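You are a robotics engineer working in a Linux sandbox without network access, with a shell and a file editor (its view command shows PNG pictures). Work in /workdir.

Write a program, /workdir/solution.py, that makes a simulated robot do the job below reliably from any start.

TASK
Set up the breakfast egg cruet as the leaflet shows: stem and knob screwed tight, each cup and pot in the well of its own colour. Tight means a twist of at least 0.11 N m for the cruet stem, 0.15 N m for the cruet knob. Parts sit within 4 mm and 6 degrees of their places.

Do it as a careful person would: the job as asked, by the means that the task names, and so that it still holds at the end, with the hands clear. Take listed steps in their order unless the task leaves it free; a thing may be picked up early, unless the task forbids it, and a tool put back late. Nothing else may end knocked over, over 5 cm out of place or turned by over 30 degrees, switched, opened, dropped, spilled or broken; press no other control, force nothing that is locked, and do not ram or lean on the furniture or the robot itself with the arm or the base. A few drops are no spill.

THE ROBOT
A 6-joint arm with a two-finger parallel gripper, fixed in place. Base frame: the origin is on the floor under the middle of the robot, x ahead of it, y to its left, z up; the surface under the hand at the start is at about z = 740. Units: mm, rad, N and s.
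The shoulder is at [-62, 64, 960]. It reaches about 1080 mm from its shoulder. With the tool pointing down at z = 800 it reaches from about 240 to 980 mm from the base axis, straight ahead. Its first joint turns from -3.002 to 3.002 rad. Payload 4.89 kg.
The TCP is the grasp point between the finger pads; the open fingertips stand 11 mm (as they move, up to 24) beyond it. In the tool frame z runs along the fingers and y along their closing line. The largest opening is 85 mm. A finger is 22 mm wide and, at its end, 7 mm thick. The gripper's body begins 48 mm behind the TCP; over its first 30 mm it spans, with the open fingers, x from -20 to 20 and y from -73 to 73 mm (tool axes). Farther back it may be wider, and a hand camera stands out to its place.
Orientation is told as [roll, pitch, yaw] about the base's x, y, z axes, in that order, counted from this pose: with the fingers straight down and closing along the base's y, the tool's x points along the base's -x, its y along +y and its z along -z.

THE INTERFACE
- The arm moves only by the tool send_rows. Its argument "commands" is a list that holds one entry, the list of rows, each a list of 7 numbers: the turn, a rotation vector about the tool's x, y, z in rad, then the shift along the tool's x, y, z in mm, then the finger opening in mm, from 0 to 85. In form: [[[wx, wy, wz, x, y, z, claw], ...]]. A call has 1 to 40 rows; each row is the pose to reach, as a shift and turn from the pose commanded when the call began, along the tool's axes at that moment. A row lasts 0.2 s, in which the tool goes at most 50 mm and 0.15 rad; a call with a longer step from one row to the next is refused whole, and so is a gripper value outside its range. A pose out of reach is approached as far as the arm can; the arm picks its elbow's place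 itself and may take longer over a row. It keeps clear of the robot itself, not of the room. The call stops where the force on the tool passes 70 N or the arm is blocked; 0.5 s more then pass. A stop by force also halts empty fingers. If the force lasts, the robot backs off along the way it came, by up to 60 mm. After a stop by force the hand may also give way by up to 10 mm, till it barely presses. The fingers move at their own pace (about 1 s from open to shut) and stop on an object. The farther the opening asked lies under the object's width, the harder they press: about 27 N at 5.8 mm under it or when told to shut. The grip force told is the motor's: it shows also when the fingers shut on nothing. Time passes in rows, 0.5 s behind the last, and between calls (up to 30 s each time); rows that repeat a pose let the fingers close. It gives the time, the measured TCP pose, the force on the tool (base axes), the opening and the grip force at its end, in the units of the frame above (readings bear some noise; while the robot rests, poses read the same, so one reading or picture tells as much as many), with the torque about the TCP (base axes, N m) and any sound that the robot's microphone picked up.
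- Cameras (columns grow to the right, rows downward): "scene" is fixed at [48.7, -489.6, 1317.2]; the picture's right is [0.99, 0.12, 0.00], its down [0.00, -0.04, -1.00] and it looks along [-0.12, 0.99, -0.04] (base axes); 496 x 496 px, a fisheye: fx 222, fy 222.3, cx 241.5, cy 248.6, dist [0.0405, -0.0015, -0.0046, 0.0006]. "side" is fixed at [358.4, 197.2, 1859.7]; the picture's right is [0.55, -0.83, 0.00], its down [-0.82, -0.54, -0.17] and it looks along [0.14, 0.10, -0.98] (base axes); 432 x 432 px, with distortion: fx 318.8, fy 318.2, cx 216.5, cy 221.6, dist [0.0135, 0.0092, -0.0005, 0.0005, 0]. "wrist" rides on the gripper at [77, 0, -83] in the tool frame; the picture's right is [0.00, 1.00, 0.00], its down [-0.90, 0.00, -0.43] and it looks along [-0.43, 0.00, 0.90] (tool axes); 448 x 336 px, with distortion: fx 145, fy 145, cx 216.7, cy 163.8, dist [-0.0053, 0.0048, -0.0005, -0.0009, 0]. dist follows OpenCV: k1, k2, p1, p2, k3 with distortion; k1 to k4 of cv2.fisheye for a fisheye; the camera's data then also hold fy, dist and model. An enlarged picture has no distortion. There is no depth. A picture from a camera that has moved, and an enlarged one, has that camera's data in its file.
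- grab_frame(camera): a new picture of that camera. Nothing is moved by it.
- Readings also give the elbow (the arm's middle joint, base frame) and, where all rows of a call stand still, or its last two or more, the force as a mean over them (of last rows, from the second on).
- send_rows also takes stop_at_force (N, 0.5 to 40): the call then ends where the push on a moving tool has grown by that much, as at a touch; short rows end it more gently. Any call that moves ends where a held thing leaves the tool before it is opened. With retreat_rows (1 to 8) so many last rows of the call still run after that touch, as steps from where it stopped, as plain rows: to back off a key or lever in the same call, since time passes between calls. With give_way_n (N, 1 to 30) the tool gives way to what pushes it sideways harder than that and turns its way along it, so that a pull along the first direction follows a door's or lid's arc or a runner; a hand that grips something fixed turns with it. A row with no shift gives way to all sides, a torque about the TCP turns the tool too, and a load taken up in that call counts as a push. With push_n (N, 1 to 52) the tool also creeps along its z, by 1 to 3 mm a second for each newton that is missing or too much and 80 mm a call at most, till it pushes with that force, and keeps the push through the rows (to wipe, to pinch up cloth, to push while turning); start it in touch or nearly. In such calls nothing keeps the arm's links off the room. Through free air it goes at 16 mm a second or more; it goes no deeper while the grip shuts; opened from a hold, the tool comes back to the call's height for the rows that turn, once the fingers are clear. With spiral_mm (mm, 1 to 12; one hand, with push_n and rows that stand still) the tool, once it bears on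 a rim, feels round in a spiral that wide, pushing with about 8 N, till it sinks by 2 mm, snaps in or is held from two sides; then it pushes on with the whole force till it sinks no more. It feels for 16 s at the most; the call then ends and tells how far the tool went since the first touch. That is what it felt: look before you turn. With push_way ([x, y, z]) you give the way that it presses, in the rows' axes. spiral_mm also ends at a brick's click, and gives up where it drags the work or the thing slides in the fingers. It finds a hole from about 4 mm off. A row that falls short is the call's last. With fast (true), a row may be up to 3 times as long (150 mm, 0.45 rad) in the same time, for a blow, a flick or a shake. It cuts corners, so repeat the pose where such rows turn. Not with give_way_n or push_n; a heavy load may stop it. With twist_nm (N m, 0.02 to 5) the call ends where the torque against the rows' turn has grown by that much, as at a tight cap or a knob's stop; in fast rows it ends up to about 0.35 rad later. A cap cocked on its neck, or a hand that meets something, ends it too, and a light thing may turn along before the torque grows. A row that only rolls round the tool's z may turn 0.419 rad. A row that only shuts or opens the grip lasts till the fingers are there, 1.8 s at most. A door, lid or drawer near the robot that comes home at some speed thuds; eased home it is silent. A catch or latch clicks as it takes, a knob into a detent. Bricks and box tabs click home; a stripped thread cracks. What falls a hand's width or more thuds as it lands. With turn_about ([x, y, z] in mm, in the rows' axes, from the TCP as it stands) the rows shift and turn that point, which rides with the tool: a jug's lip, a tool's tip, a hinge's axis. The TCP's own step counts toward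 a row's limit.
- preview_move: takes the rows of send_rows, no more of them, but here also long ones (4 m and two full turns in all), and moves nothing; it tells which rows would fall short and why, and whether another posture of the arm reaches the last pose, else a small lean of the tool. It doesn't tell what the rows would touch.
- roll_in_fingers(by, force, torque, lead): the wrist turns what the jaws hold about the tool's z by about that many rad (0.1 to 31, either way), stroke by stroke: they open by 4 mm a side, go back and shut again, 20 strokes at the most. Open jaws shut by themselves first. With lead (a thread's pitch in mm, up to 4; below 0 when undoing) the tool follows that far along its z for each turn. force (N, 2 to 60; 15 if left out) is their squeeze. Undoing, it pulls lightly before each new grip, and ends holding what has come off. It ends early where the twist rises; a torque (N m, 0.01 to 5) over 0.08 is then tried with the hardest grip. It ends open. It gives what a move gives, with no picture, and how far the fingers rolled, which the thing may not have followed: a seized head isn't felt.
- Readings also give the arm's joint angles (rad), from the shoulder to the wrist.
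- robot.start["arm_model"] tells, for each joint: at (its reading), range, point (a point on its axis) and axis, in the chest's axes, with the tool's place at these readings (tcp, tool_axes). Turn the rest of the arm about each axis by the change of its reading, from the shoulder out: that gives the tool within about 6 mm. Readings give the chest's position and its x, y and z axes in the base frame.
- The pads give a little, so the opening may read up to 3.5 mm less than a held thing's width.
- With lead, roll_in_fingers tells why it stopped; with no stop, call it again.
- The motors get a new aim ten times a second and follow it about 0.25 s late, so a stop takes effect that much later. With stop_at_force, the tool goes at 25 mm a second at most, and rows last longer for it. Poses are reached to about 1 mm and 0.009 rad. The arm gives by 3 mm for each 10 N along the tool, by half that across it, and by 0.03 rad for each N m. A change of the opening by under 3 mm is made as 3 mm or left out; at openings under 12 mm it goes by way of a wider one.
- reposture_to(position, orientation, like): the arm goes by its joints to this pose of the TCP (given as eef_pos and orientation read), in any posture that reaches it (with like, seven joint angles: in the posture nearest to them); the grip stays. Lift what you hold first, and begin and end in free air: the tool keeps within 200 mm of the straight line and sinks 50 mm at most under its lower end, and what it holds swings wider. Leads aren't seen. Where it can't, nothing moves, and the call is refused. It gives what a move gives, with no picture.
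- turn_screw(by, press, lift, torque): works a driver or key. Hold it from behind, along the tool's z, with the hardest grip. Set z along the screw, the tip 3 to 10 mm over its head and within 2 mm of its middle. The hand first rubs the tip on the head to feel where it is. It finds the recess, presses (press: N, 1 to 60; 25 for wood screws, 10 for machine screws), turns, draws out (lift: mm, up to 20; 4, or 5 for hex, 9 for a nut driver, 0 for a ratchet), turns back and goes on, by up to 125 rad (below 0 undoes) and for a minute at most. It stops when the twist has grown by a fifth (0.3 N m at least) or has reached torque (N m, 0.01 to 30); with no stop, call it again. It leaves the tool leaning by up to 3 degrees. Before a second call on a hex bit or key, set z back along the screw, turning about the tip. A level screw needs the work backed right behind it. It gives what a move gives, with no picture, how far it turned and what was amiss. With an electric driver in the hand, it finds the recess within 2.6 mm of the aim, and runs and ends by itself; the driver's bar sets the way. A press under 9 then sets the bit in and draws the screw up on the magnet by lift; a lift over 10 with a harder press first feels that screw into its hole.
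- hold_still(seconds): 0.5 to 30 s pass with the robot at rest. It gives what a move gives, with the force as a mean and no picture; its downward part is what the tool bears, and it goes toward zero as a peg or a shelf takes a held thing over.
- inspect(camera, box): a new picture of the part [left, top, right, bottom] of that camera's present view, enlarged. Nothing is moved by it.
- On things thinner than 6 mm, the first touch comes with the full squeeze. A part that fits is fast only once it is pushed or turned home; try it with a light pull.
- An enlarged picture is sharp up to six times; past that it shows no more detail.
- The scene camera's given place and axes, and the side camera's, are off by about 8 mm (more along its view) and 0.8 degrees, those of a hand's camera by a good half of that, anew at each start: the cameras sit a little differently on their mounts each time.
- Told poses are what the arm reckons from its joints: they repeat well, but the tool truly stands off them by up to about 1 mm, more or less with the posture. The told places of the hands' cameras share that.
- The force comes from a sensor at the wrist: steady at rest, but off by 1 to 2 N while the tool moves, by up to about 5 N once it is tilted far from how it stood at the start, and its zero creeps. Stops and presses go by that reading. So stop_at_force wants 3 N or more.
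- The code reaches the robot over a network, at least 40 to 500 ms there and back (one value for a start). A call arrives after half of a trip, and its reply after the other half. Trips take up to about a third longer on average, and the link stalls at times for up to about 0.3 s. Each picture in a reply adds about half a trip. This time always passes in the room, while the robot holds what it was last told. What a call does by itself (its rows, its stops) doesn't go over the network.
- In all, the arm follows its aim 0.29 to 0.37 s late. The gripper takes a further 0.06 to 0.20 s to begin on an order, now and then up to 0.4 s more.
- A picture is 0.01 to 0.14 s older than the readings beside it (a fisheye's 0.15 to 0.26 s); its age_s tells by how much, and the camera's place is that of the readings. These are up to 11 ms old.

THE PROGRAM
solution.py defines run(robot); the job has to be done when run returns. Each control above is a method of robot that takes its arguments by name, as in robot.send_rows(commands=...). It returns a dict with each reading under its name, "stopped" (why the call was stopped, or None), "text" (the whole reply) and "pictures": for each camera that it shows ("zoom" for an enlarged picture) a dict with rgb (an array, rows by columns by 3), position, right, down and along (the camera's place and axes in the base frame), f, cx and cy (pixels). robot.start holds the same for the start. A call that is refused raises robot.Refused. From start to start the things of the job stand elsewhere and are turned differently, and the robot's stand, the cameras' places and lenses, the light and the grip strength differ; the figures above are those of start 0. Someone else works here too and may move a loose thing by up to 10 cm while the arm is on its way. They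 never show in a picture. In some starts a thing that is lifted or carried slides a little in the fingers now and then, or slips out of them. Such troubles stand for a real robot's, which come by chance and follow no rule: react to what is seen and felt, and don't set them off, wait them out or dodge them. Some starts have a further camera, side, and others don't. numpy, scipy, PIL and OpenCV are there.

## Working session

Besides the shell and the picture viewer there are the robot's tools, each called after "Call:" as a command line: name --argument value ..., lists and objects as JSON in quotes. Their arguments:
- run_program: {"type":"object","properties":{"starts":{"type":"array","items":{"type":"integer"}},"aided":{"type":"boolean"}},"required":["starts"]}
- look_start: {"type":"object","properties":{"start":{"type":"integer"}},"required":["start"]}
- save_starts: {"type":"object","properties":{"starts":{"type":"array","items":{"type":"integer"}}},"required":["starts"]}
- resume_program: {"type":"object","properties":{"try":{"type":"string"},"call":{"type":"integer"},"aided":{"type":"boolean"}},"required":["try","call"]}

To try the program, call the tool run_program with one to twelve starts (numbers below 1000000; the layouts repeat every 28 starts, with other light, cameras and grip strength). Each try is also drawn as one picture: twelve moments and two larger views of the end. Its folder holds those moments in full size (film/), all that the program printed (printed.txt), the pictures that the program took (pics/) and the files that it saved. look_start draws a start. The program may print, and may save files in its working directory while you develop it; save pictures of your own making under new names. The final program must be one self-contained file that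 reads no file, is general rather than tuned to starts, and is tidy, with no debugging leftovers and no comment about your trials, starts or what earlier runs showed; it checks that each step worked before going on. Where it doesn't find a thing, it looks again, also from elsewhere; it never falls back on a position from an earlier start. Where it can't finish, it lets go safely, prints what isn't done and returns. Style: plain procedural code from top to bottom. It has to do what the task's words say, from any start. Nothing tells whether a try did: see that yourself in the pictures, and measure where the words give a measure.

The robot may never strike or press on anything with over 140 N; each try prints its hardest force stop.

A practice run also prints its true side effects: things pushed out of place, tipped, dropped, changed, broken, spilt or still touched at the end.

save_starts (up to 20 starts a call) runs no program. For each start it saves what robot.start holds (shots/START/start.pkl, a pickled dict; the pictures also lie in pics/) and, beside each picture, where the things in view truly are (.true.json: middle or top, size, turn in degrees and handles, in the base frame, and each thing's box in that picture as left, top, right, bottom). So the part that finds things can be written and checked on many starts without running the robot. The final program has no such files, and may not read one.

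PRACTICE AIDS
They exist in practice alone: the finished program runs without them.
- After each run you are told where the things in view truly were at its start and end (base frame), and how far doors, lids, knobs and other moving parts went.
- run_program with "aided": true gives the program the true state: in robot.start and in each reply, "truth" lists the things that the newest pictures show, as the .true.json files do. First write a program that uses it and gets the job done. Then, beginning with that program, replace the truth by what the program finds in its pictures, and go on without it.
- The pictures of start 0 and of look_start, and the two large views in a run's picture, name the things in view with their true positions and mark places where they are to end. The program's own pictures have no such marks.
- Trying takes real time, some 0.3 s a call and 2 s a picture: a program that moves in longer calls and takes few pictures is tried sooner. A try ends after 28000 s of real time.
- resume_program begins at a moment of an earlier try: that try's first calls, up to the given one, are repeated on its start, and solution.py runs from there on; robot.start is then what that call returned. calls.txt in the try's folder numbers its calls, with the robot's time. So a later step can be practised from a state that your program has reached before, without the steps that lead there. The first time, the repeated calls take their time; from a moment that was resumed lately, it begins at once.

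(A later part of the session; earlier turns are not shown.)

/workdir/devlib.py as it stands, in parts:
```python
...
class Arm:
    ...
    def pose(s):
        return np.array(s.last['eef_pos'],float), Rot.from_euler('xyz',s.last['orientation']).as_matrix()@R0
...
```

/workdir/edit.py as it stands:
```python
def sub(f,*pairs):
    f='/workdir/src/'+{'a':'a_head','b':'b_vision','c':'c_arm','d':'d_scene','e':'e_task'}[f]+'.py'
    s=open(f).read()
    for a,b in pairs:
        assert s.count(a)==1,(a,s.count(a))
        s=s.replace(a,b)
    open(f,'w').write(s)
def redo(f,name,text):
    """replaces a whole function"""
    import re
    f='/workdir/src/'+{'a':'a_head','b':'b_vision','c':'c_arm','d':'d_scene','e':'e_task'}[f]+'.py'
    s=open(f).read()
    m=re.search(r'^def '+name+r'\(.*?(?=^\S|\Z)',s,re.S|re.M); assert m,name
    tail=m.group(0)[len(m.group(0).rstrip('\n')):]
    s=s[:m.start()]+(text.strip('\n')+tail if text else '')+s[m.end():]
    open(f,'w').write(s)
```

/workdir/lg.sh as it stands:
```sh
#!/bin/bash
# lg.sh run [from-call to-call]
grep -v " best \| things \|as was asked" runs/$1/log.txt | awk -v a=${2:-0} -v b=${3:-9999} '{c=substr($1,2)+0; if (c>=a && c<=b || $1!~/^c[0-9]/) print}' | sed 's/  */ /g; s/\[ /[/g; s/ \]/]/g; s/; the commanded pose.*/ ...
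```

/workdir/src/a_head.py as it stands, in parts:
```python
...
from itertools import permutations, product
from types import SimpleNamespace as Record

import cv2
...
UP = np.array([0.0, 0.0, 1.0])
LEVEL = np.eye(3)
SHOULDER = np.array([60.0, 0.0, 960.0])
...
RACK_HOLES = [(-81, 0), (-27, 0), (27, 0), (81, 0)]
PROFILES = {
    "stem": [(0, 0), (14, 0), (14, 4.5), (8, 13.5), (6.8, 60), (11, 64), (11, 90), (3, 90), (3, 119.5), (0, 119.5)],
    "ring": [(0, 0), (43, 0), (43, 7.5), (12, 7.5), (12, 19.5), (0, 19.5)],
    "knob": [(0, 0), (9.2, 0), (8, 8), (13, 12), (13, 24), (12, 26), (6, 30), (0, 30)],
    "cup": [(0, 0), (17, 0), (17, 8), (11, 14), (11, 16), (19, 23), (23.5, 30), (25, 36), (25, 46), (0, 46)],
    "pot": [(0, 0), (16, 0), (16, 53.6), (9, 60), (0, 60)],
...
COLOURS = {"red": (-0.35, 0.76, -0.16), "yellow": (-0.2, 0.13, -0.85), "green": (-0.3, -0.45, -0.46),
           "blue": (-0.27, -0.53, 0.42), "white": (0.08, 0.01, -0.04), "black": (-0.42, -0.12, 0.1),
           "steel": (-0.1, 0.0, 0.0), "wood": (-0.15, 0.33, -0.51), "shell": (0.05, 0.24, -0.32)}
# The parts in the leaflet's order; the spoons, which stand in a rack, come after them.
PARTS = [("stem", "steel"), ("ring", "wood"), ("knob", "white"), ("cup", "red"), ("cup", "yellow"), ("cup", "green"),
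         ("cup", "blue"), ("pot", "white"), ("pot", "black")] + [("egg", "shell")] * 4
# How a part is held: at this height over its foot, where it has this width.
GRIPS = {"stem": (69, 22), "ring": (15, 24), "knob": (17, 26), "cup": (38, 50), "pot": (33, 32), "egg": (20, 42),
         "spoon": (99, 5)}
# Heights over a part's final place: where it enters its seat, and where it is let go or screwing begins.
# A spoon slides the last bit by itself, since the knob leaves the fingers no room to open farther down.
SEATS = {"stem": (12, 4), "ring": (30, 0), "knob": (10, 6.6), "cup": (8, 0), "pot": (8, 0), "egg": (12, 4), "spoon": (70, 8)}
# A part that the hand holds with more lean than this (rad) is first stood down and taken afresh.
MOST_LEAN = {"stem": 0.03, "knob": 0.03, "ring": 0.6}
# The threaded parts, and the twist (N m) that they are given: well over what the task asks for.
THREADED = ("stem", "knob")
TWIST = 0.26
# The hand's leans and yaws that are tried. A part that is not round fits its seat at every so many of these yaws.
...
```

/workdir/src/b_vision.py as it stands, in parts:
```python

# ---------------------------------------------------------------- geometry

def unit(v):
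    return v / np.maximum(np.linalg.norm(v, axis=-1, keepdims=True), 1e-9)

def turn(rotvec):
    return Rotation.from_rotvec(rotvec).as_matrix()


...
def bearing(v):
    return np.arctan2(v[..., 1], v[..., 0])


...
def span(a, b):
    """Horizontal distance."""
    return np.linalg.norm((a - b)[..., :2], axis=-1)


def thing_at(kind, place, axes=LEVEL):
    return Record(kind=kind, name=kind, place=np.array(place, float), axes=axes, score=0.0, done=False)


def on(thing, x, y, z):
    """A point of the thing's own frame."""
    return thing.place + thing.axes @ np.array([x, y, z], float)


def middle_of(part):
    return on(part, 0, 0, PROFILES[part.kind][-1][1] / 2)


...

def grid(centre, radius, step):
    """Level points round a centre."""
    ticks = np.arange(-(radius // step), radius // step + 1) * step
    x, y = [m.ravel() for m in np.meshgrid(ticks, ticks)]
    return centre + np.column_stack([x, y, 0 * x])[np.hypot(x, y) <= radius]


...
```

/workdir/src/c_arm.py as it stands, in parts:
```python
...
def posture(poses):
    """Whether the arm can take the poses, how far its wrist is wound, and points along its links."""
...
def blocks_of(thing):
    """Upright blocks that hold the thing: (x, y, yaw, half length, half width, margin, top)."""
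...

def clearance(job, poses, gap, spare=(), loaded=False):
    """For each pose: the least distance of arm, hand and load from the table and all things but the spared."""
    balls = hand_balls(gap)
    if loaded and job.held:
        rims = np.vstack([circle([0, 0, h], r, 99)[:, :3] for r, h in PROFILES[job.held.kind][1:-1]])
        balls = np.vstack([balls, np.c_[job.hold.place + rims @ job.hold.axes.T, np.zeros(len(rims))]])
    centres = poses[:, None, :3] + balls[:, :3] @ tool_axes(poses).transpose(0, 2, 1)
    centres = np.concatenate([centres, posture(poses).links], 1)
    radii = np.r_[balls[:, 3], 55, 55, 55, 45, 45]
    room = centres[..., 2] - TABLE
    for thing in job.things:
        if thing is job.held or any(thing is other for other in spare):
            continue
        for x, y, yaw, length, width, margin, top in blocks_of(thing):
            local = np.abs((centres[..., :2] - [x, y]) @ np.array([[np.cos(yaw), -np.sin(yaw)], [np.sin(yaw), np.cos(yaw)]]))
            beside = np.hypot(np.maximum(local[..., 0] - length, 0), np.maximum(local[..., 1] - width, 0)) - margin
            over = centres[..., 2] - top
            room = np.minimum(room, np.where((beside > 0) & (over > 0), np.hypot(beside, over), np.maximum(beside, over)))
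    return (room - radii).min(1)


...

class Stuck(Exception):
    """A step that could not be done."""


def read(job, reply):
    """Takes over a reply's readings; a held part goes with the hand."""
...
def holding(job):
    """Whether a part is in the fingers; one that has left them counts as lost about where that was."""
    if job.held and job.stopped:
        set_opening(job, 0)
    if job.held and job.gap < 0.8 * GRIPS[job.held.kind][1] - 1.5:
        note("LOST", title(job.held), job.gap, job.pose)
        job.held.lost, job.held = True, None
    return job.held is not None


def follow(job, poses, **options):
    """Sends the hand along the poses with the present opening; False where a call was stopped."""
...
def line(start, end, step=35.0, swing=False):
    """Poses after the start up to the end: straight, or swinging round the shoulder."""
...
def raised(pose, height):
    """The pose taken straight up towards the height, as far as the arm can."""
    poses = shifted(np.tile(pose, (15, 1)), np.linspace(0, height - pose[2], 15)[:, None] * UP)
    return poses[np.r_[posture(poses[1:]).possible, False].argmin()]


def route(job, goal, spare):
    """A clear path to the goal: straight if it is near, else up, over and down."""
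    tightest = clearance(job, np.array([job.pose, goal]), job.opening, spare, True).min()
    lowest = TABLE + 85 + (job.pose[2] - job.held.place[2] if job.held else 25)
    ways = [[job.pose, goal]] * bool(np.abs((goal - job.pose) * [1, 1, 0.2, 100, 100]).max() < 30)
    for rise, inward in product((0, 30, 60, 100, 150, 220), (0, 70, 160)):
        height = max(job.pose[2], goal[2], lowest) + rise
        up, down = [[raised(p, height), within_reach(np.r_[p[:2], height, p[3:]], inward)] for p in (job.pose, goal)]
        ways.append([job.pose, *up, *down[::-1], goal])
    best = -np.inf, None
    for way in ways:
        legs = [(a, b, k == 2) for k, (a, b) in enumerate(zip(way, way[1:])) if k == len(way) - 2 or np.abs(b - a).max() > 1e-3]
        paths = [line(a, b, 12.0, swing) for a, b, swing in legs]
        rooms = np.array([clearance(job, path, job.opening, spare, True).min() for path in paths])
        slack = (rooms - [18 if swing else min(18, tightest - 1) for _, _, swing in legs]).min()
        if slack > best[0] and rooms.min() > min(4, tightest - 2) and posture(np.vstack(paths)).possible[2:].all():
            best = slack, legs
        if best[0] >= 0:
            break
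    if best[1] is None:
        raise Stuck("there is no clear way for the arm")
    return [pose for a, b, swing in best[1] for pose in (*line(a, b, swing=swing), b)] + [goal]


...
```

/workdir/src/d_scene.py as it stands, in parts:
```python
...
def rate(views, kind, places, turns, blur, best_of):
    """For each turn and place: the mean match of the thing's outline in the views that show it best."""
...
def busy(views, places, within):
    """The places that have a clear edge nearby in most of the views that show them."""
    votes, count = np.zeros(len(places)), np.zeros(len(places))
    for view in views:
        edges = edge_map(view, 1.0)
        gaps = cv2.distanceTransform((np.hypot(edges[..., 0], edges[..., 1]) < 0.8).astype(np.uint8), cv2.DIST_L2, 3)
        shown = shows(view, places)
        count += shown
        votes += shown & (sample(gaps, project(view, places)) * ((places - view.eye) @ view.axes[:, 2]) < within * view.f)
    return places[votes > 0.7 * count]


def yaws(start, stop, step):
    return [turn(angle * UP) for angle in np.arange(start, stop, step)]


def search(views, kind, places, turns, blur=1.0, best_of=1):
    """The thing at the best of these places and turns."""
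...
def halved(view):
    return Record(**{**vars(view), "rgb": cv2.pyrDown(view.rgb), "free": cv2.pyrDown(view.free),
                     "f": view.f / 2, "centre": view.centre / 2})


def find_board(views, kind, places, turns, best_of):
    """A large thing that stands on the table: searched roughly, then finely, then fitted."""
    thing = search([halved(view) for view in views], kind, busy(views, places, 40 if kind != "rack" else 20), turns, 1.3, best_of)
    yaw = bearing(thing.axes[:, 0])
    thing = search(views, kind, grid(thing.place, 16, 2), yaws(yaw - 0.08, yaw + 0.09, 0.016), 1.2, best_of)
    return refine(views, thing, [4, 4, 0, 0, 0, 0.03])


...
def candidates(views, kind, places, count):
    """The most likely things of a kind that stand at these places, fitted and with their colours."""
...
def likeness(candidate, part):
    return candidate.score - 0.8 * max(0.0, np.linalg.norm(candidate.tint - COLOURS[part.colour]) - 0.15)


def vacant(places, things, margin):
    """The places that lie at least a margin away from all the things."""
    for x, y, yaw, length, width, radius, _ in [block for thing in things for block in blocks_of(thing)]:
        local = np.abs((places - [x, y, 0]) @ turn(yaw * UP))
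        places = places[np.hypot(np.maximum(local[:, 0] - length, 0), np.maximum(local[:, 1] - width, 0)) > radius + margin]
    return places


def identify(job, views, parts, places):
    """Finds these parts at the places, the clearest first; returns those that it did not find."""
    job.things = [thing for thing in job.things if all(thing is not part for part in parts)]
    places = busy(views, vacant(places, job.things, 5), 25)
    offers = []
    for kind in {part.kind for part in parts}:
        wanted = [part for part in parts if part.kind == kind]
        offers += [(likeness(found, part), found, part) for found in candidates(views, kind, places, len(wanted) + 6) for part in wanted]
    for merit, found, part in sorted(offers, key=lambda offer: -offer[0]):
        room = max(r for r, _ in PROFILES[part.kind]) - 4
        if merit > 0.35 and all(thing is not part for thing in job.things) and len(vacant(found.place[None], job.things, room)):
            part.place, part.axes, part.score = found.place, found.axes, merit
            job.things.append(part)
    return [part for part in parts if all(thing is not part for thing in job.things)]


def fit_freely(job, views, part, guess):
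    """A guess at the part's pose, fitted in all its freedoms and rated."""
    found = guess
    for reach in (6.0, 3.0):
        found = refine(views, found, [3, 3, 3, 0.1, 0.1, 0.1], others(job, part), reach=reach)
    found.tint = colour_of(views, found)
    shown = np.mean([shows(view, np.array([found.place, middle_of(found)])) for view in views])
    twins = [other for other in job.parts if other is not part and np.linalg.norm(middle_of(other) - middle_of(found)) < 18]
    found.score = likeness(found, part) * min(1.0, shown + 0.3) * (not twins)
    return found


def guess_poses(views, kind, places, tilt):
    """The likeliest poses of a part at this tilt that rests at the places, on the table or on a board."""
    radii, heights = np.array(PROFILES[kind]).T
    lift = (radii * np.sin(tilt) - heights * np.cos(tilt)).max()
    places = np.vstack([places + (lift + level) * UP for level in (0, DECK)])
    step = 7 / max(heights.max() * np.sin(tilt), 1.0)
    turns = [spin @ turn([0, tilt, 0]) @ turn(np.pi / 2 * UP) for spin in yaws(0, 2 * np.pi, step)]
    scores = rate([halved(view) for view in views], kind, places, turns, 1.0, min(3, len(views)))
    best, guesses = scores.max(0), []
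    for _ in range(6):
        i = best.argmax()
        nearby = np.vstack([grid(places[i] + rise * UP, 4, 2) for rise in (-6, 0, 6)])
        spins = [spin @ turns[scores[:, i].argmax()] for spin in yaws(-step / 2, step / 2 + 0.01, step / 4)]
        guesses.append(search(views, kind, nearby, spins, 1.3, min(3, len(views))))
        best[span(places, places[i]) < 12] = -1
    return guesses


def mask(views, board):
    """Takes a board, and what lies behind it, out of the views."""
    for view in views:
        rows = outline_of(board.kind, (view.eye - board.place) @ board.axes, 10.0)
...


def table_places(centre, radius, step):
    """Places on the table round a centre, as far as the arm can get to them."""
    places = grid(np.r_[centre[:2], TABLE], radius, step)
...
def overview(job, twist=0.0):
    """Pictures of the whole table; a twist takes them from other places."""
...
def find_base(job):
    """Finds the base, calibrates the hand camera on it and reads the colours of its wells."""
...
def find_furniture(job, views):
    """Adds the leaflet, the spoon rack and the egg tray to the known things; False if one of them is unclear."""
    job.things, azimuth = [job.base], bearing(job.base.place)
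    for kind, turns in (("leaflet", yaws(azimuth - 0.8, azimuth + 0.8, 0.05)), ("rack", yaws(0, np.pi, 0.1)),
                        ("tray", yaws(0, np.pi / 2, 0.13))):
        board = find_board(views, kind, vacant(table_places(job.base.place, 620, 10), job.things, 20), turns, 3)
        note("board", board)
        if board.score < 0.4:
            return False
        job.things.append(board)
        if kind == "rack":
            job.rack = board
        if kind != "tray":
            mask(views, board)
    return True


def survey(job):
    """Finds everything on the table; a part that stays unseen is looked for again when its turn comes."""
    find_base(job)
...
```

View /workdir/start0/pics/000_side.png

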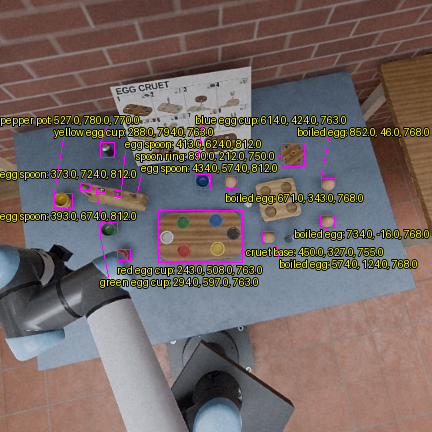

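```bash
cd /workdir && ./lg.sh 017_start29 | head -120; ls runs/017_start29; python3 score.py 017
```

```text
c22 t42 base <base [537.3 265.4 740] yaw 135.6 s 0.95> 0.13 [-1.87 -1.82 -0.1 -0.01 -0.01 0.01] 
c43 t70 board <leaflet [707.1 471.6 740] yaw 48.6 s 0.95> 
c43 t70 board <rack [386.3 642.3 740] yaw 117.6 s 0.82> 
c43 t70 board <tray [746.5 131 740] yaw 45.1 s 0.98> 
c46 t107 confirm stem <stem [877 77.7 739.9] yaw 0.0 s 0.65> [0.04 0.27 -0.06] [-0.06 -0.05 0] #1 
c52 t117 closed stem 22.00 [-0.28 0.23 0.04 0 0] [0.2 -0.1 -0.1] 
c56 t127 hold stem 22.00 *0.71 [0.2 0 0] [0.1 0] 0.76 [0.5 0 -0.3] [0 0.2] 0.70 [-3.5 0 4.7] [0 0.3] #2 
c57 t127 board <base [537.3 265.5 740] yaw 135.6 s 0.95> [0.01 0.07 0] #3 | [-0.3 -0.5 0] tilt 0 yaw -44.0
c59 t130 over stem [0.01 -0.88 -0.44 0 0] 
c60 t133 lowered stem 3.66 [-0.09 -0.48 3.66 0 0] [-0.3 -0.3 0.2] 22.00 
c63 t144 turned [2.8 -0.8 4.5] [537.1 264.8 849 -2.64 0] None 
c65 t148 pulled True 4.60 [0 -0.2 -0.6] [-0.8 -0.1 -0.1 0 0.01] 
c68 t214 rolled stem [536.3 264.8 846.8 -2.45 -0.01] [-0.3 -1.1 -0.3] None 
c69 t248 rolled stem [536.4 265 846.3 0.32 0.02] [-0.2 -0.4 -0.6] the twist at the wrist rose to the torque asked for 
c71 t253 tighten stem [-0.1 0.1 0 -0.23 0] [0.03, -0.06, -0.16] [-0.5 -0.1 -0.3] 21.60 stopped in row 10: the torque grew by the amount asked
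c74 t257 tighten stem [0 0 0 -0.01 0] [0.01, 0.0, -0.18] [0.1 0.1 -0.7] 21.60 stopped in row 3: the torque grew by the amount asked
c77 t260 seated stem <stem [538.1 265.8 758.4] yaw 135.6 s 0.71> [0.78 0.33 0.36] 0.94 #4 
c79 t266 confirm ring <ring [879.2 195.9 739.3] yaw 0.0 s 0.84> [0.91 0.21 -0.74] [0 0.31 -0.54] #5 | [-1.2 0.1 0.7] tilt 0 yaw -51.0
c86 t277 closed ring 23.50 [-0.78 0.15 0.06 0 0] [0.3 -0.3 0.2] 
c90 t285 hold ring 23.50 *0.79 [0.1 0.4 0.1] [0 0] 0.78 [0.1 0.4 0.1] [0 -0.1] 0.78 [0.1 0.4 0.1] [0 -0.1] #6 | [-1.2 -0.8 0.4] tilt 1 yaw -43.0
c91 t285 board <base [536.5 265.1 740] yaw 135.7 s 0.80> [-0.8 -0.35 0] #7 | [-0.5 -0.1 0] tilt 0 yaw -44.0
c93 t288 over ring [-0.26 -0.3 0.51 0 -0.01] 
c96 t294 lowered ring -0.89 [0.24 0.1 -0.89 0 0] [-0.3 -0.1 0.6] 23.50 
c99 t297 seated ring <ring [536.7 265.1 847] yaw 135.7 s 0.69> [0.17 -0.02 -1.05] 0.70 #8 | [-0.8 -0.2 1] tilt 0 yaw -43.0
c99 t297 ring yaw 2.04 
c102 t303 confirm knob <knob [725.3 -31.9 739.8] yaw 0.0 s 0.69> [0.53 1.07 -0.16] [0.25 0.01 -0.11] #9 
c109 t314 closed knob 26.00 [0.21 -0.22 -0.17 0 0] [-0.1 0.5 -0.1] 
c113 t325 hold knob 26.00 *0.52 [0.4 0.2 -0.4] [0 0.1] 0.51 [0.9 0.2 -0.9] [0 0.6] 0.33 [-20.6 0.4 -10.6] [0 -18.4] #10 
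c114 t325 board <base [536.8 265.4 740] yaw 135.7 s 0.91> [0.33 0.24 0] #11 | [-0.8 -0.4 0] tilt 0 yaw -44.0
c115 t327 over knob [-0.19 -0.03 -0.11 0 0] 
c116 t329 lowered knob 6.49 [-0.29 -0.53 6.49 0 0] [-0.5 -0.8 -0.4] 26.00 
c119 t340 turned [-4.4 -0.7 4.7] [536.1 265 908.5 -2.64 0] None 
c121 t343 pulled True 4.80 [-1 -0.3 -1.2] [0.8 0.1 0 0 0] 
c124 t416 rolled knob [536.9 264.8 907 -2.29 0.01] [-0.6 -0.6 -0.8] None 
c125 t486 rolled knob [537 264.9 906 -2.28 -0.01] [-0.1 -0.4 -1.1] None 
c126 t510 rolled knob [537.2 265.7 906.4 1.3 0.01] [-0.1 -0.5 -0.1] the twist at the wrist rose to the torque asked for 
c128 t516 tighten knob [0.2 -0.1 0 -0.23 0] [0.09, 0.12, -0.17] [0.8 -0.7 -0.4] 26.00 stopped in row 9: the torque grew by the amount asked
c131 t520 tighten knob [0 0 0 -0.02 0] [-0.01, 0.08, -0.2] [0.4 0.2 -0.1] 26.00 stopped in row 3: the torque grew by the amount asked
c134 t524 seated knob <knob [536.7 265.1 867.7] yaw 135.7 s 0.69> [-0.18 -0.3 -0.29] 0.16 #12 
c136 t529 confirm red cup <cup [531.7 536.5 739.1] yaw 0.0 s 0.76> [0.05 0.68 -0.85] [-0.38 0.77 -0.23] #13 | [0.3 -0.5 0.9] tilt 0 yaw -130.0
c142 t539 closed red cup 49.90 [-0.14 0 0 0 0] [0.2 0 -1] 
c145 t546 hold red cup 49.90 *0.73 [-0.7 0.3 0.6] [0.1 0.1] 0.74 [-0.7 0.2 0.8] [0.1 0.3] 0.69 [-0.5 0.2 0.9] [0 1.3] #14 | [-0.9 -0.8 1.7] tilt 0 yaw -152.0
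c146 t546 board <base [536.9 264.8 740] yaw 135.6 s 0.94> [0.07 -0.54 0] #15 | [0.1 0.2 0] tilt 0 yaw -44.0
c148 t548 over red cup [0.59 0.19 0.15 0 0] 
c149 t552 lowered red cup -1.55 [-0.21 -0.51 -1.55 0 0] [-0.6 -0.1 -0.4] 49.90 
c152 t555 seated red cup <cup [460.4 268.7 747.5] yaw 135.6 s 0.75> [-0.11 -0.91 -2.52] 0.71 #16 | [-1.5 -1 2.5] tilt 0 yaw -152.0
c154 t560 confirm yellow cup <cup [321.2 432.2 739.1] yaw 0.0 s 0.71> [-0.08 0.59 -0.93] [-0.3 0.12 -0.93] #17 | [-0.2 -0.2 0.9] tilt 0 yaw 179.0
c161 t571 closed yellow cup 49.90 [0.29 -0.41 0.07 0.01 0] [-0.2 0.2 -0.4] 
c165 t578 hold yellow cup 49.90 *0.66 [-0.9 0.3 0.4] [0.1 0.1] 0.69 [-1.1 0.4 0.7] [0.1 0.2] 0.71 [-1.1 0.4 0.8] [0.1 0.2] #18 | [-1 -0.4 1.2] tilt 0 yaw -151.0
c166 t578 board <base [536.8 265 740] yaw 135.7 s 0.93> [-0.1 0.14 0] #19 | [0.2 0 0] tilt 0 yaw -44.0
c168 t581 over yellow cup [0.12 -0.23 0.56 0 0] 
c169 t585 lowered yellow cup -1.34 [-0.38 0.07 -1.34 0 0] [0.3 0.1 -0.4] 49.90 
c172 t588 seated yellow cup <cup [542.8 188.3 748.2] yaw 135.7 s 0.79> [-0.65 -0.42 -1.83] 0.46 #20 | [-0.7 -0.4 1.8] tilt 0 yaw -151.0
c175 t595 confirm green cup <cup [438.4 446.5 739.4] yaw 0.0 s 0.68> [0.34 0.61 -0.64] [-0.31 -0.39 -0.54] #21 | [-0.4 -0.5 0.6] tilt 0 yaw -74.0
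c182 t607 closed green cup 49.50 [-0.18 -0.35 -0.71 0 0] [0.2 0.4 0.2] 
c186 t616 hold green cup 49.50 0.22 [0.3 0 0] [0 0] 0.35 [-1.8 -0.1 1] [0 -2.2] *0.68 [-0.4 0.4 6.8] [0.1 0.3] #22 | [-1 0.2 1.2] tilt 0 yaw 178.0
c187 t616 board <base [537.4 265.1 740] yaw 135.6 s 0.93> [0.62 0.11 0] #23 | [-0.4 -0.1 0] tilt 0 yaw -44.0
c189 t618 over green cup [0.24 0.4 -0.33 0 0] 
c190 t622 lowered green cup -1.73 [-0.46 -0.2 -1.73 0 0] [-0.2 0.3 0.4] 49.50 
c193 t626 seated green cup <cup [530.2 341.3 748.2] yaw 135.6 s 0.73> [-0.72 -0.02 -1.78] 0.69 #24 | [-1.4 -0.1 1.8] tilt 0 yaw 178.0
c196 t632 confirm blue cup <cup [705.9 373.3 739.4] yaw 0.0 s 0.70> [0.16 0.62 -0.59] [-0.31 -0.16 0.45] #25 | [0.1 -0.3 0.6] tilt 0 yaw -114.0
c202 t642 closed blue cup 49.90 [0.11 0.11 -0.16 0 0] [0.3 0.6 0.1] 
c206 t652 hold blue cup 49.50 *0.63 [-0.5 0.1 0.7] [0 0] 0.66 [-0.7 0.2 1.1] [0 0.6] 0.66 [-0.7 0.2 1.1] [0 0.6] #26 | [0 -0.5 0.9] tilt 1 yaw 17.0
c207 t652 board <base [537 264.8 740] yaw 135.6 s 0.93> [-0.45 -0.29 0] #27 | [0 0.2 0] tilt 0 yaw -44.0
c209 t655 over blue cup [0.42 -0.25 0.16 0 0] 
c210 t658 lowered blue cup -0.84 [-0.68 0.35 -0.84 0 0] [-0.1 0.4 0.2] 49.50 
c213 t662 seated blue cup <cup [613.6 260 749.1] yaw 135.6 s 0.68> [0.21 0.04 -0.88] 1.51 #28 | [-1.1 -0.3 0.9] tilt 0 yaw 17.0
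c216 t669 confirm white pot <pot [161 422 740.1] yaw 0.0 s 0.71> [0.18 0.71 0.09] [0.1 -0.05 -0.01] #29 | [0 -1 -0.1] tilt 0 yaw -130.0
c223 t680 closed white pot 31.20 [0.7 0.59 0.31 0 0] [-0.4 0.1 -0.5] 
c226 t686 hold white pot 31.20 0.78 [0.1 0.3 0.3] [0 -0.1] *0.88 [-0.4 0.3 1.4] [0 0.8] 0.58 [0.8 0.1 13.4] [0 5] #30 | [-1.2 -1.7 1.8] tilt 0 yaw -168.0
c227 t686 board <base [537 265.4 740] yaw 135.7 s 0.94> [0.01 0.58 0] #31 | [0 -0.4 0] tilt 0 yaw -44.0
c229 t689 over white pot [0.62 -0.4 -0.15 0 0] 
c230 t692 lowered white pot -1.25 [0.52 -0.6 -1.25 0 0] [-0.5 -0.1 0.3] 31.20 
c233 t696 seated white pot <pot [453.3 345.5 748.6] yaw 135.7 s 0.77> [-0.67 -0.91 -1.38] 0.81 #32 | [-0.6 -0.7 1.4] tilt 0 yaw -168.0
c235 t700 confirm black pot <pot [228.6 552 739.9] yaw 0.0 s 0.56> [0.18 0.88 -0.12] [-0.17 -0.24 0.16] #33 | [-0.6 -1 0.1] tilt 0 yaw 145.0
c241 t711 closed black pot 31.70 [0.65 0.61 0.12 0 0] [-0.5 -0.1 -0.4] 
c245 t720 hold black pot 31.70 *0.71 [-0.1 0.1 0.2] [0 0] 0.73 [-0.2 0.2 0.1] [0 -0.6] 0.56 [6.5 0.1 18.7] [0 14.1] #34 | [-1.5 -0.5 0.4] tilt 0 yaw 92.0
c246 t720 board <base [537.2 264.9 740] yaw 135.7 s 0.87> [0.17 -0.43 0] #35 | [-0.2 0.1 0] tilt 0 yaw -44.0
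c248 t723 over black pot [0.27 -0.51 -0.91 0 0] 
c249 t727 lowered black pot -0.51 [0.57 -0.41 -0.51 0 0] [-0.1 0 0.3] 31.70 
c252 t730 seated black pot <pot [620.5 183.5 749] yaw 135.7 s 0.84> [0.43 -0.33 -1] 0.19 #36 | [-1.6 -0.5 1] tilt 0 yaw 92.0
c254 t734 confirm egg <egg [818.1 18.1 740.2] yaw 0.0 s 0.97> [-0.13 0.76 0.16] [0.16 0.26 -0.38] #37 | [-1.1 -0.1 0.1] tilt 0 yaw 132.0
c258 t742 closed egg 41.60 [0.09 0.25 0.14 0 0] [0.2 -0.5 0.5] 
c262 t752 hold egg 41.10 *0.92 [-0.1 0 0] [0 0] 0.93 [0 0 0.2] [0 0.4] 0.60 [-12.7 0 12] [0 -17.1] #38 | [-0.3 -0.5 -0.2] tilt 1 yaw -64.0
c263 t752 support blue cup <cup [612.8 260.6 749.8] yaw 135.7 s 0.52> [-0.43 0.02 0.01] #39 | [-0.8 -0.6 0.2] tilt 0 yaw 17.0
c265 t755 over egg [-0.32 0.15 0.03 0 0] 
c266 t758 lowered egg 1.03 [-0.12 0.35 1.03 0 0] [1 0.2 0.8] 41.10 
c269 t761 seated egg <egg [612.3 259.5 777] yaw 135.7 s 0.97> [-0.48 -1.01 0.69] 0.60 #40 | [-0.6 -0.5 -0.7] tilt 1 yaw -64.0
c272 t769 confirm egg <egg [751.2 287.1 740.2] yaw 0.0 s 0.96> [0.1 0.51 0.19] [0.16 0.28 -0.4] #41 | [-0.2 -1.1 0.1] tilt 0 yaw 144.0
c279 t781 closed egg 41.60 [-0.75 0.35 0.81 0 0] [-0.4 0.1 -0.6] 
c283 t788 hold egg 41.60 *0.92 [0.3 0.3 0.1] [0.1 0] 0.92 [0.2 0.3 0.2] [0 -0.2] 0.69 [-18.5 0.1 7.9] [0 -34.8] #42 | [-0.8 -1.1 0.3] tilt 1 yaw 61.0
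c284 t788 support green cup <cup [530.4 341.5 749.8] yaw 135.7 s 0.58> [0.64 -0.18 0.06] #43 | [-1.4 -0.5 0.2] tilt 0 yaw 178.0
c286 t791 over egg [-0.64 -0.27 0.3 0 0] 
c287 t795 lowered egg 0.30 [-0.64 0.13 0.3 0 0] [0.5 0.1 0.3] 41.60 
c290 t798 seated egg <egg [530.9 341.5 776.8] yaw 135.7 s 0.98> [0.54 0.02 0.47] 0.46 #44 | [-0.9 -0.8 -0.5] tilt 0 yaw 62.0
c293 t805 confirm egg <egg [977.3 55.8 740.2] yaw 0.0 s 0.96> [-0.41 0.37 0.22] [0.17 0.26 -0.4] #45 | [-0.3 -0.8 0.1] tilt 0 yaw -59.0
c300 t816 closed egg 41.60 [-0.07 -0.39 0.32 0 0] [0.1 -0.5 -0.2] 
c304 t824 hold egg 41.10 *0.93 [-0.1 0.1 0] [0 0] 0.94 [-0.3 0.1 0.3] [0 -0.1] 0.64 [-2.5 0 6.9] [0 4.5] #46 | [-0.4 -0.9 0] tilt 1 yaw 27.0
c305 t824 support yellow cup <cup [542.7 188.2 749.6] yaw 135.7 s 0.64> [-0.15 0.59 -0.06] #47 | [-0.7 -0.2 0.4] tilt 0 yaw -151.0
c307 t827 over egg [-0.29 0.49 0.48 0 0.01] 
c308 t831 lowered egg 1.38 [0.11 -0.01 1.38 0 0] [0.3 0.3 0.3] 41.10 
c311 t834 seated egg <egg [543.8 188.4 776.7] yaw 135.7 s 0.97> [1.12 0.15 0.64] 1.39 #48 | [-0.3 0.1 -0.4] tilt 2 yaw 28.0
c314 t840 confirm egg <egg [941.4 131.5 740.3] yaw 0.0 s 0.95> [-0.41 0.26 0.28] [0.13 0.28 -0.4] #49 | [-0.4 -0.5 0] tilt 0 yaw -48.0
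c320 t850 closed egg 41.10 [-0.09 0.38 0.42 0 0] [-0.6 0 -0.4] 
c324 t860 hold egg 41.10 *0.90 [0.1 0.3 0] [0.1 0] 0.88 [0.1 0.3 0.2] [0.1 0.1] 0.68 [0.9 0.1 7.7] [0 13.5] #50 | [-0.2 -0.4 1.2] tilt 0 yaw -33.0
c325 t860 support red cup <cup [459.8 268.7 749.6] yaw 135.7 s 0.62> [0.02 0.05 -0.04] #51 | [-0.8 -0.7 0.4] tilt 0 yaw -152.0
c327 t863 over egg [-0.59 0 -0.29 0 0] 
c328 t866 lowered egg 1.01 [-0.89 -0.2 1.01 0 0.01] [-0.4 -0.5 0.7] 41.10 
c331 t869 seated egg <egg [459.8 268 776.8] yaw 135.7 s 0.88> [0 -0.69 0.67] 0.46 #52 | [-0.5 -1 -0.5] tilt 1 yaw -32.0
c334 t890 board <rack [386.9 642.5 740] yaw -62.6 s 0.81> [0.57 0.22 0] #53 
c341 t902 closed spoon 5.30 [-0.23 0.34 0.26 0 0] [-0.2 0 -0.5] 
c345 t912 hold spoon 5.30 *0.65 [-1.2 0.6 0] [0.2 -0.3] 0.66 [-1.8 0.6 0.8] [0.3 -0.3] 0.60 [-7.1 0.7 11.6] [0.1 -0.1] #54 | [-1 0.3 0.4] tilt 0 yaw 138.0
c346 t912 support ring <holes [536.3 264.7 847.8] yaw 47.8 s 0.59> [-0.83 -0.23 -0.17] #55 | [-0.3 0.3 0.2] tilt 0 yaw -42.0
c348 t915 over spoon [-0.33 -0.14 -0.09 0 -0.01] 
c351 t923 lowered spoon 8.21 [-0.03 0.56 8.21 -0.01 0] [0.7 -0.4 -0.5] 5.30 
c354 t926 seated spoon <head [560.2 290.8 785.6] yaw 137.8 s 0.41> [1.07 1.26 -0.07] 1.07 #56 
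c357 t935 board <rack [386.9 642.8 740] yaw -62.4 s 0.83> [-0.04 0.29 0] #57 
c364 t946 closed spoon 5.30 [0.61 0.22 -0.09 0 0] [0.1 -0.7 -0.7] 
c368 t955 hold spoon 5.30 0.60 [0 1.4 0.1] [-0.5 -0.6] *0.68 [-0.7 1.6 2.5] [-0.6 -0.4] 0.68 [-30.9 0.3 11.6] [-0.9 -14.9] #58 | [-0.1 -1.2 1.2] tilt 0 yaw -132.0
c369 t955 support ring <holes [535.4 265.3 847.8] yaw 47.5 s 0.70> [-0.96 0.65 0] #59 | [0.6 -0.4 0.2] tilt 0 yaw -42.0
calls.txt
film
film.png
full.txt
log.txt
pics
printed.txt
solution.py
truths.txt
views.pkl
017_start29 ok  ring1 1.0 t0 y2 | cup4 1.0 t0 | egg4 1.4 t1 | spoon4 2.2 t0 y2,-1,1,3 | pot2 0.6 t0
017_start30 BAD ring1 1.0 t0 y0 | cup4 1.2 t0 | egg4 2.7 t21 | spoon4 1.6 t0 y1,-3,1,0 | pot2 1.6 t0
017_start31 ok  ring1 1.0 t0 y-1 | cup4 1.2 t0 | egg4 1.2 t0 | spoon4 2.4 t0 y-2,-2,1,-3 | pot2 2.0 t0
017_start33 BAD ring1 1.0 t0 y1 | cup4 1.0 t0 | egg4 1.0 t14 | spoon4 2.2 t0 y0,0,0,1 | pot2 1.0 t0
017_start34 ok  ring1 1.0 t0 y-1 | cup4 1.3 t0 | egg4 1.4 t0 | spoon4 1.7 t0 y-1,-3,0,0 | pot2 1.5 t0
017_start36 ok  ring1 0.0 t0 y-1 | cup4 0.6 t0 | egg4 1.4 t0 | spoon4 2.1 t0 y0,1,-1,1 | pot2 0.6 t0
017_start38 ok  ring1 0.0 t0 y0 | cup4 1.0 t0 | egg4 2.0 t0 | spoon4 0.7 t0 y-5,-5,1,0 | pot2 0.7 t0
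017_start39 ok  ring1 0.0 t0 y-1 | cup4 0.9 t0 | egg4 1.0 t0 | spoon4 1.3 t0 y-1,-6,-2,-1 | pot2 0.9 t0
017_start42 ok  ring1 1.0 t0 y2 | cup4 0.9 t0 | egg4 1.4 t0 | spoon4 1.5 t0 y4,3,1,2 | pot2 1.1 t0
017_start45 ok  ring1 1.0 t0 y2 | cup4 1.6 t0 | egg4 1.4 t0 | spoon4 2.6 t0 y5,3,4,2 | pot2 1.2 t0
017_start46 BAD ring1 0.0 t0 y0 | cup4 1.5 t0 | egg4 2.5 t11 | spoon4 239.5 t87 y-81,3,-44,0 | pot2 2.2 t0
017_start50 BAD ring1 478.7 t0 y7 | cup4 1.4 t0 | egg4 2.0 t11 | spoon4 462.5 t0 y94,94,94,94 | pot2 1.7 t0
```

```bash
cd /workdir && cp -r src src_018 && cat > /tmp/e1.py <<'EOF'
from edit import *
sub('a',
("from types import SimpleNamespace as Record\n",""),
('''GRIPS = {"stem": (69, 22), "ring": (15, 24), "knob": (17, 26), "cup": (38, 50), "pot": (33, 32), "egg": (20, 42),
         "spoon": (99, 5)}''','''GRIPS = {"stem": (69, 22), "ring": (15, 24), "knob": (17, 26), "cup": (38, 50), "pot": (33, 32), "egg": (20, 42),
         "spoon": (99, 5), "handle": (52, 7)}'''),
("# How a part is held: at this height over its foot, where it has this width.","# How a part is held: at this height over its foot, where it has this width. A fallen spoon is held by its handle."),
('''SEATS = {"stem": (12, 4), "ring": (30, 0), "knob": (10, 6.6), "cup": (8, 0), "pot": (8, 0), "egg": (12, 4), "spoon": (70, 8)}
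''','''SEATS = {"stem": (12, 4), "ring": (30, 0), "knob": (10, 6.6), "cup": (8, 0), "pot": (8, 0), "egg": (12, 4),
         "spoon": (70, 8), "handle": (70, 38)}
# A part counts as seen in its seat when this share of its outline lies on edges, and as upright within this tilt.
CLEARLY = {"stem": 0.45, "ring": 0.45, "knob": 0.45, "cup": 0.45, "pot": 0.45, "egg": 0.7, "spoon": 0.33}
UPRIGHT = 0.095
'''),
('''

# ---------------------------------------------------------------- geometry
''','''TRIES = 10


class Record:
    """A bag of named values."""

    def __init__(self, **values):
        vars(self).update(values)


class Stuck(Exception):
    """A step that could not be done."""


# ---------------------------------------------------------------- geometry
'''),
('''    return Record(kind=kind, name=kind, place=np.array(place, float), axes=axes, score=0.0, done=False)
''','''    return Record(kind=kind, place=np.array(place, float), axes=axes, score=0.0, lost=False)


def others(job, *spared):
    """The things whose places are known, without the spared ones."""
    return [thing for thing in job.things if thing not in spared and not thing.lost]
'''),
('''def grid(''','''def foot_height(kind, tilt):
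    """How high the middle of its foot is when a part rests on a level top at this tilt."""
    radii, heights = np.array(PROFILES[kind]).T
    return (radii * abs(np.sin(tilt)) - heights * np.cos(tilt)).max()


def grid('''),
)
sub('c',
('''class Stuck(Exception):
    """A step that could not be done."""


''',''),
('''    for thing in job.things:
        if thing is job.held or any(thing is other for other in spare):
            continue
        for x, y, yaw, length, width, margin, top in blocks_of(thing):
            local = np.abs((centres[..., :2] - [x, y]) @ np.array([[np.cos(yaw), -np.sin(yaw)], [np.sin(yaw), np.cos(yaw)]]))
            beside = np.hypot(np.maximum(local[..., 0] - length, 0), np.maximum(local[..., 1] - width, 0)) - margin
            over = centres[..., 2] - top
            room = np.minimum(room, np.where((beside > 0) & (over > 0), np.hypot(beside, over), np.maximum(beside, over)))
''','''    for thing in others(job, job.held, *spare):
        for *block, top in blocks_of(thing):
            beside, over = distance_beside(centres, *block), centres[..., 2] - top
            room = np.minimum(room, np.where((beside > 0) & (over > 0), np.hypot(beside, over), np.maximum(beside, over)))
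'''),
('''def clearance(''','''def distance_beside(points, x, y, yaw, length, width, margin):
    local = np.abs((points[..., :2] - [x, y]) @ np.array([[np.cos(yaw), -np.sin(yaw)], [np.sin(yaw), np.cos(yaw)]]))
    return np.hypot(np.maximum(local[..., 0] - length, 0), np.maximum(local[..., 1] - width, 0)) - margin


def room_at(places, things):
    """For each place: its level distance from the nearest of the things."""
    return np.min([distance_beside(places, *block) for thing in things for *block, _ in blocks_of(thing)], axis=0)


def clearance('''),
("GRIPS[job.held.kind][1] - 1.5","GRIPS[job.held.grip][1] - 1.5"),
("def route(job, goal, spare):","def route(job, goal):"),
("np.array([job.pose, goal]), job.opening, spare, True)","np.array([job.pose, goal]), job.opening, loaded=True)"),
("clearance(job, path, job.opening, spare, True)","clearance(job, path, job.opening, loaded=True)"),
('''        if slack > best[0] and rooms.min() > min(4, tightest - 2) and posture(np.vstack(paths)).possible[2:].all():
''','''        possible = all(posture(path).possible.all() for path, (_, _, swing) in zip(paths, legs) if swing)
        if possible and slack > best[0] and rooms.min() > min(4, tightest - 2):
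'''),
)
redo('c','travel','''
def travel(job, goal):
    """Goes through free air to the goal; gives up early if a held part is lost."""
    for _ in range(4):
        follow(job, route(job, goal))
        bumped = "force" in str(job.stopped)
        if job.held and not holding(job):
            return
        if bumped:
            follow(job, line(job.pose, raised(job.pose, job.pose[2] + 50)))
            raise Stuck("the hand met something on its way")
        if np.abs((goal - job.pose) * [1, 1, 1, 200, 200]).max() < 8:
            return
    raise Stuck("the arm does not get where it should")
''')
sub('d',
('''    return places[votes > 0.7 * count]
''','''    return places[votes > 0.7 * count] if (votes > 0.7 * count).any() else places
'''),
('''    return candidate.score - 0.8 * max(0.0, np.linalg.norm(candidate.tint - COLOURS[part.colour]) - 0.15)
''','''    """A candidate's score, less what its colour differs from the part's; steel mirrors its surroundings."""
    slack = 0.4 if part.colour == "steel" else 0.15
    return candidate.score - 0.8 * max(0.0, np.linalg.norm(candidate.tint - COLOURS[part.colour]) - slack)
'''),
('''    twins = [other for other in job.parts if other is not part and np.linalg.norm(middle_of(other) - middle_of(found)) < 18]
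    found.score = likeness(found, part) * min(1.0, shown + 0.3) * (not twins)
''','''    taken = any(np.linalg.norm(middle_of(other) - middle_of(found)) < 18 for other in others(job, part) if other in job.parts)
    found.score = likeness(found, part) * min(1.0, shown + 0.3) * (not taken)
'''),
('''        board = find_board(views, kind, vacant(table_places(job.base.place, 620, 10), job.things, 20), turns, 3)
''','''        board = find_board(views, kind, places[room_at(places, job.things) > 20], turns, 3)
'''),
('''    job.things, azimuth = [job.base], bearing(job.base.place)
''','''    job.things, azimuth, places = [job.base], bearing(job.base.place), table_places(job.base.place, 620, 10)
'''),
('''        if kind == "rack":
            job.rack = board
        if kind != "tray":
            mask(views, board)
    return True
''','''        if kind != "tray":
            mask(views, board)
    job.leaflet, job.rack = job.things[1:3]
    if job.rack.axes[:, 1] @ (job.rack.place - SHOULDER) < 0:
        job.rack.axes = turn(np.pi * UP) @ job.rack.axes
    return True
'''),
)
redo('d','vacant','')
redo('d','identify','''
def identify(job, views, places):
    """Finds the parts that stand at these places, the clearest first."""
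    places = busy(views, places[room_at(places, others(job)) > 5], 25)
    offers = []
    for kind in sorted({part.kind for part in job.parts if part.lost}):
        wanted = [part for part in job.parts if part.kind == kind]
        offers += [(likeness(found, part), found, part)
                   for found in candidates(views, kind, places, len(wanted) + 6) for part in wanted]
    for merit, found, part in sorted(offers, key=lambda offer: -offer[0]):
        if merit > 0.35 and part.lost and room_at(found.place, others(job)) > max(PROFILES[part.kind])[0] - 4:
            part.place, part.axes, part.lost = found.place, found.axes, False
''')
redo('d','guess_poses','''
def guess_poses(views, kind, places, tilt):
    """The likeliest poses of a part that rests at one of the places with this tilt."""
    places = places + foot_height(kind, tilt) * UP
    step = 7 / max(PROFILES[kind][-1][1] * np.sin(tilt), 1.0)
    turns = [spin @ turn([0, tilt, 0]) @ turn(np.pi / 2 * UP) for spin in yaws(0, 2 * np.pi, step)]
    rolls = yaws(0, 2 * np.pi, np.pi / 2) if kind == "spoon" else [LEVEL]
    scores = rate([halved(view) for view in views], kind, places, turns, 1.0, len(views))
    best, guesses = scores.max(0), []
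    for _ in range(6):
        i = best.argmax()
        nearby = np.vstack([grid(places[i] + rise * UP, 4, 2) for rise in (-6, 0, 6)])
        spins = [spin @ turns[scores[:, i].argmax()] @ roll for spin in yaws(-step / 2, step / 2 + 0.01, step / 4) for roll in rolls]
        guesses.append(search(views, kind, nearby, spins, 1.3, len(views)))
        best[span(places, places[i]) < 12] = -1
    return guesses
''')
redo('d','survey','''
def rack_spoon(job, spoon):
    """Takes a spoon to hang in its own hole of the rack."""
    spoon.place, spoon.axes, spoon.stand = on(job.rack, *spoon.home), upright(spoon.axes), job.rack
    spoon.lost, spoon.fallen, spoon.grip = False, False, "spoon"


def survey(job):
    """Finds everything on the table; a part that stays unseen is looked for again when its turn comes."""
    find_base(job)
    views = []
    for twist in (0.0, 0.2, -0.2):
        views += overview(job, twist)
        if find_furniture(job, views):
            break
    else:
        raise Stuck("the leaflet, the spoon rack or the egg tray was not found")
    job.things += job.parts
    for part in job.parts:
        part.place = job.base.place
    for spoon, hole in zip(job.parts[-4:], RACK_HOLES):
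        spoon.home, spoon.axes = (*hole, 14), job.rack.axes
        rack_spoon(job, spoon)
    identify(job, views, table_places(job.base.place, 750, 3))
    job.footprints = np.float32([thing.place[:2] for thing in job.things])
''')
sub('a',('''def foot_height(''','''def upright(axes):
    return turn(bearing(axes[:, 0]) * UP)


def foot_height('''),
('''# The parts in the leaflet's order; the spoons, which stand in a rack, come after them.''','''# The parts in the leaflet's order.'''),
('''[("egg", "shell")] * 4
''','''[("egg", "shell")] * 4 + [("spoon", "steel")] * 4
'''))
EOF
python3 /tmp/e1.py; grep -n "vacant" src/*.py; sed -n '/^def likeness/,/^def identify/p' src/d_scene.py | cat -A | tail -8
```

```text
src/d_scene.py:120:def vacant(places, things, margin):
src/d_scene.py:131:    places = busy(views, vacant(places, job.things, 5), 25)
src/d_scene.py:138:        if merit > 0.35 and all(thing is not part for thing in job.things) and len(vacant(found.place[None], job.things, room)):
src/d_scene.py:236:        board = find_board(views, kind, vacant(table_places(job.base.place, 620, 10), job.things, 20), turns, 3)
src/e_task.py:51:        spots = vacant(places, others(job, part), margin)
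    """The places that lie at least a margin away from all the things."""$
    for x, y, yaw, length, width, radius, _ in [block for thing in things for block in blocks_of(thing)]:$
        local = np.abs((places - [x, y, 0]) @ turn(yaw * UP))$
        places = places[np.hypot(np.maximum(local[:, 0] - length, 0), np.maximum(local[:, 1] - width, 0)) > radius + margin]$
    return places$
$
$
def identify(job, views, parts, places):$Traceback (most recent call last):
  File "/tmp/e1.py", line 2, in <module>
    sub('a',
    ~~~^^^^^
    ("from types import SimpleNamespace as Record\n",""),
    ^^^^^^^^^^^^^^^^^^^^^^^^^^^^^^^^^^^^^^^^^^^^^^^^^^^^^
    ...<44 lines>...
    def grid('''),
    ^^^^^^^^^^^^^^
    )
    ^
  File "/workdir/edit.py", line 5, in sub
    assert s.count(a)==1,(a,s.count(a))
           ^^^^^^^^^^^^^
AssertionError: ('\n\n# ---------------------------------------------------------------- geometry\n', 0)
```

```bash
cd /workdir && tail -5 src/a_head.py && head -5 src/b_vision.py && python3 - <<'EOF'
s=open('/tmp/e1.py').read()
s=s.replace("""('''

# ---------------------------------------------------------------- geometry
''','''TRIES = 10
""","""('''+ [(290, 100, 2000, 0, 2000)],
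}
''','''+ [(290, 100, 2000, 0, 2000)],
}
# The attempts that a part is given.
TRIES = 10
""").replace('''    """A step that could not be done."""


# ---------------------------------------------------------------- geometry
\'\'\'),
''','''    """A step that could not be done."""
\'\'\'),
)
sub('b',
''').replace("""sub('a',('''def foot_height(''','''def upright(axes):
    return turn(bearing(axes[:, 0]) * UP)


def foot_height('''),
""","""sub('b',('''def foot_height(''','''def upright(axes):
    return turn(bearing(axes[:, 0]) * UP)


def foot_height('''))
sub('a',
""")
open('/tmp/e1.py','w').write(s)
EOF
PYTHONPATH=/workdir python3 /tmp/e1.py; grep -n "vacant" src/*.py; diff -r src src_018 | wc -l
```

```text
    "base": [(0, 99, 39, 46, DECK), (0, 0, 0, 3, 30)],
    "tray": [(0, 54, 54, 16, 18)],
    "rack": [(0, 105, 16, 0, 84), (-103, 2, 30, 0, 84), (103, 2, 30, 0, 84), (0, 105, 30, 0, 6)],
    "leaflet": [(95 + 9.1 * k, 95 - 9.1 * k, 212, 0, 33 * (k + 1)) for k in range(8)] + [(290, 100, 2000, 0, 2000)],
}


# ---------------------------------------------------------------- geometry

def unit(v):
src/e_task.py:51:        spots = vacant(places, others(job, part), margin)
234
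```

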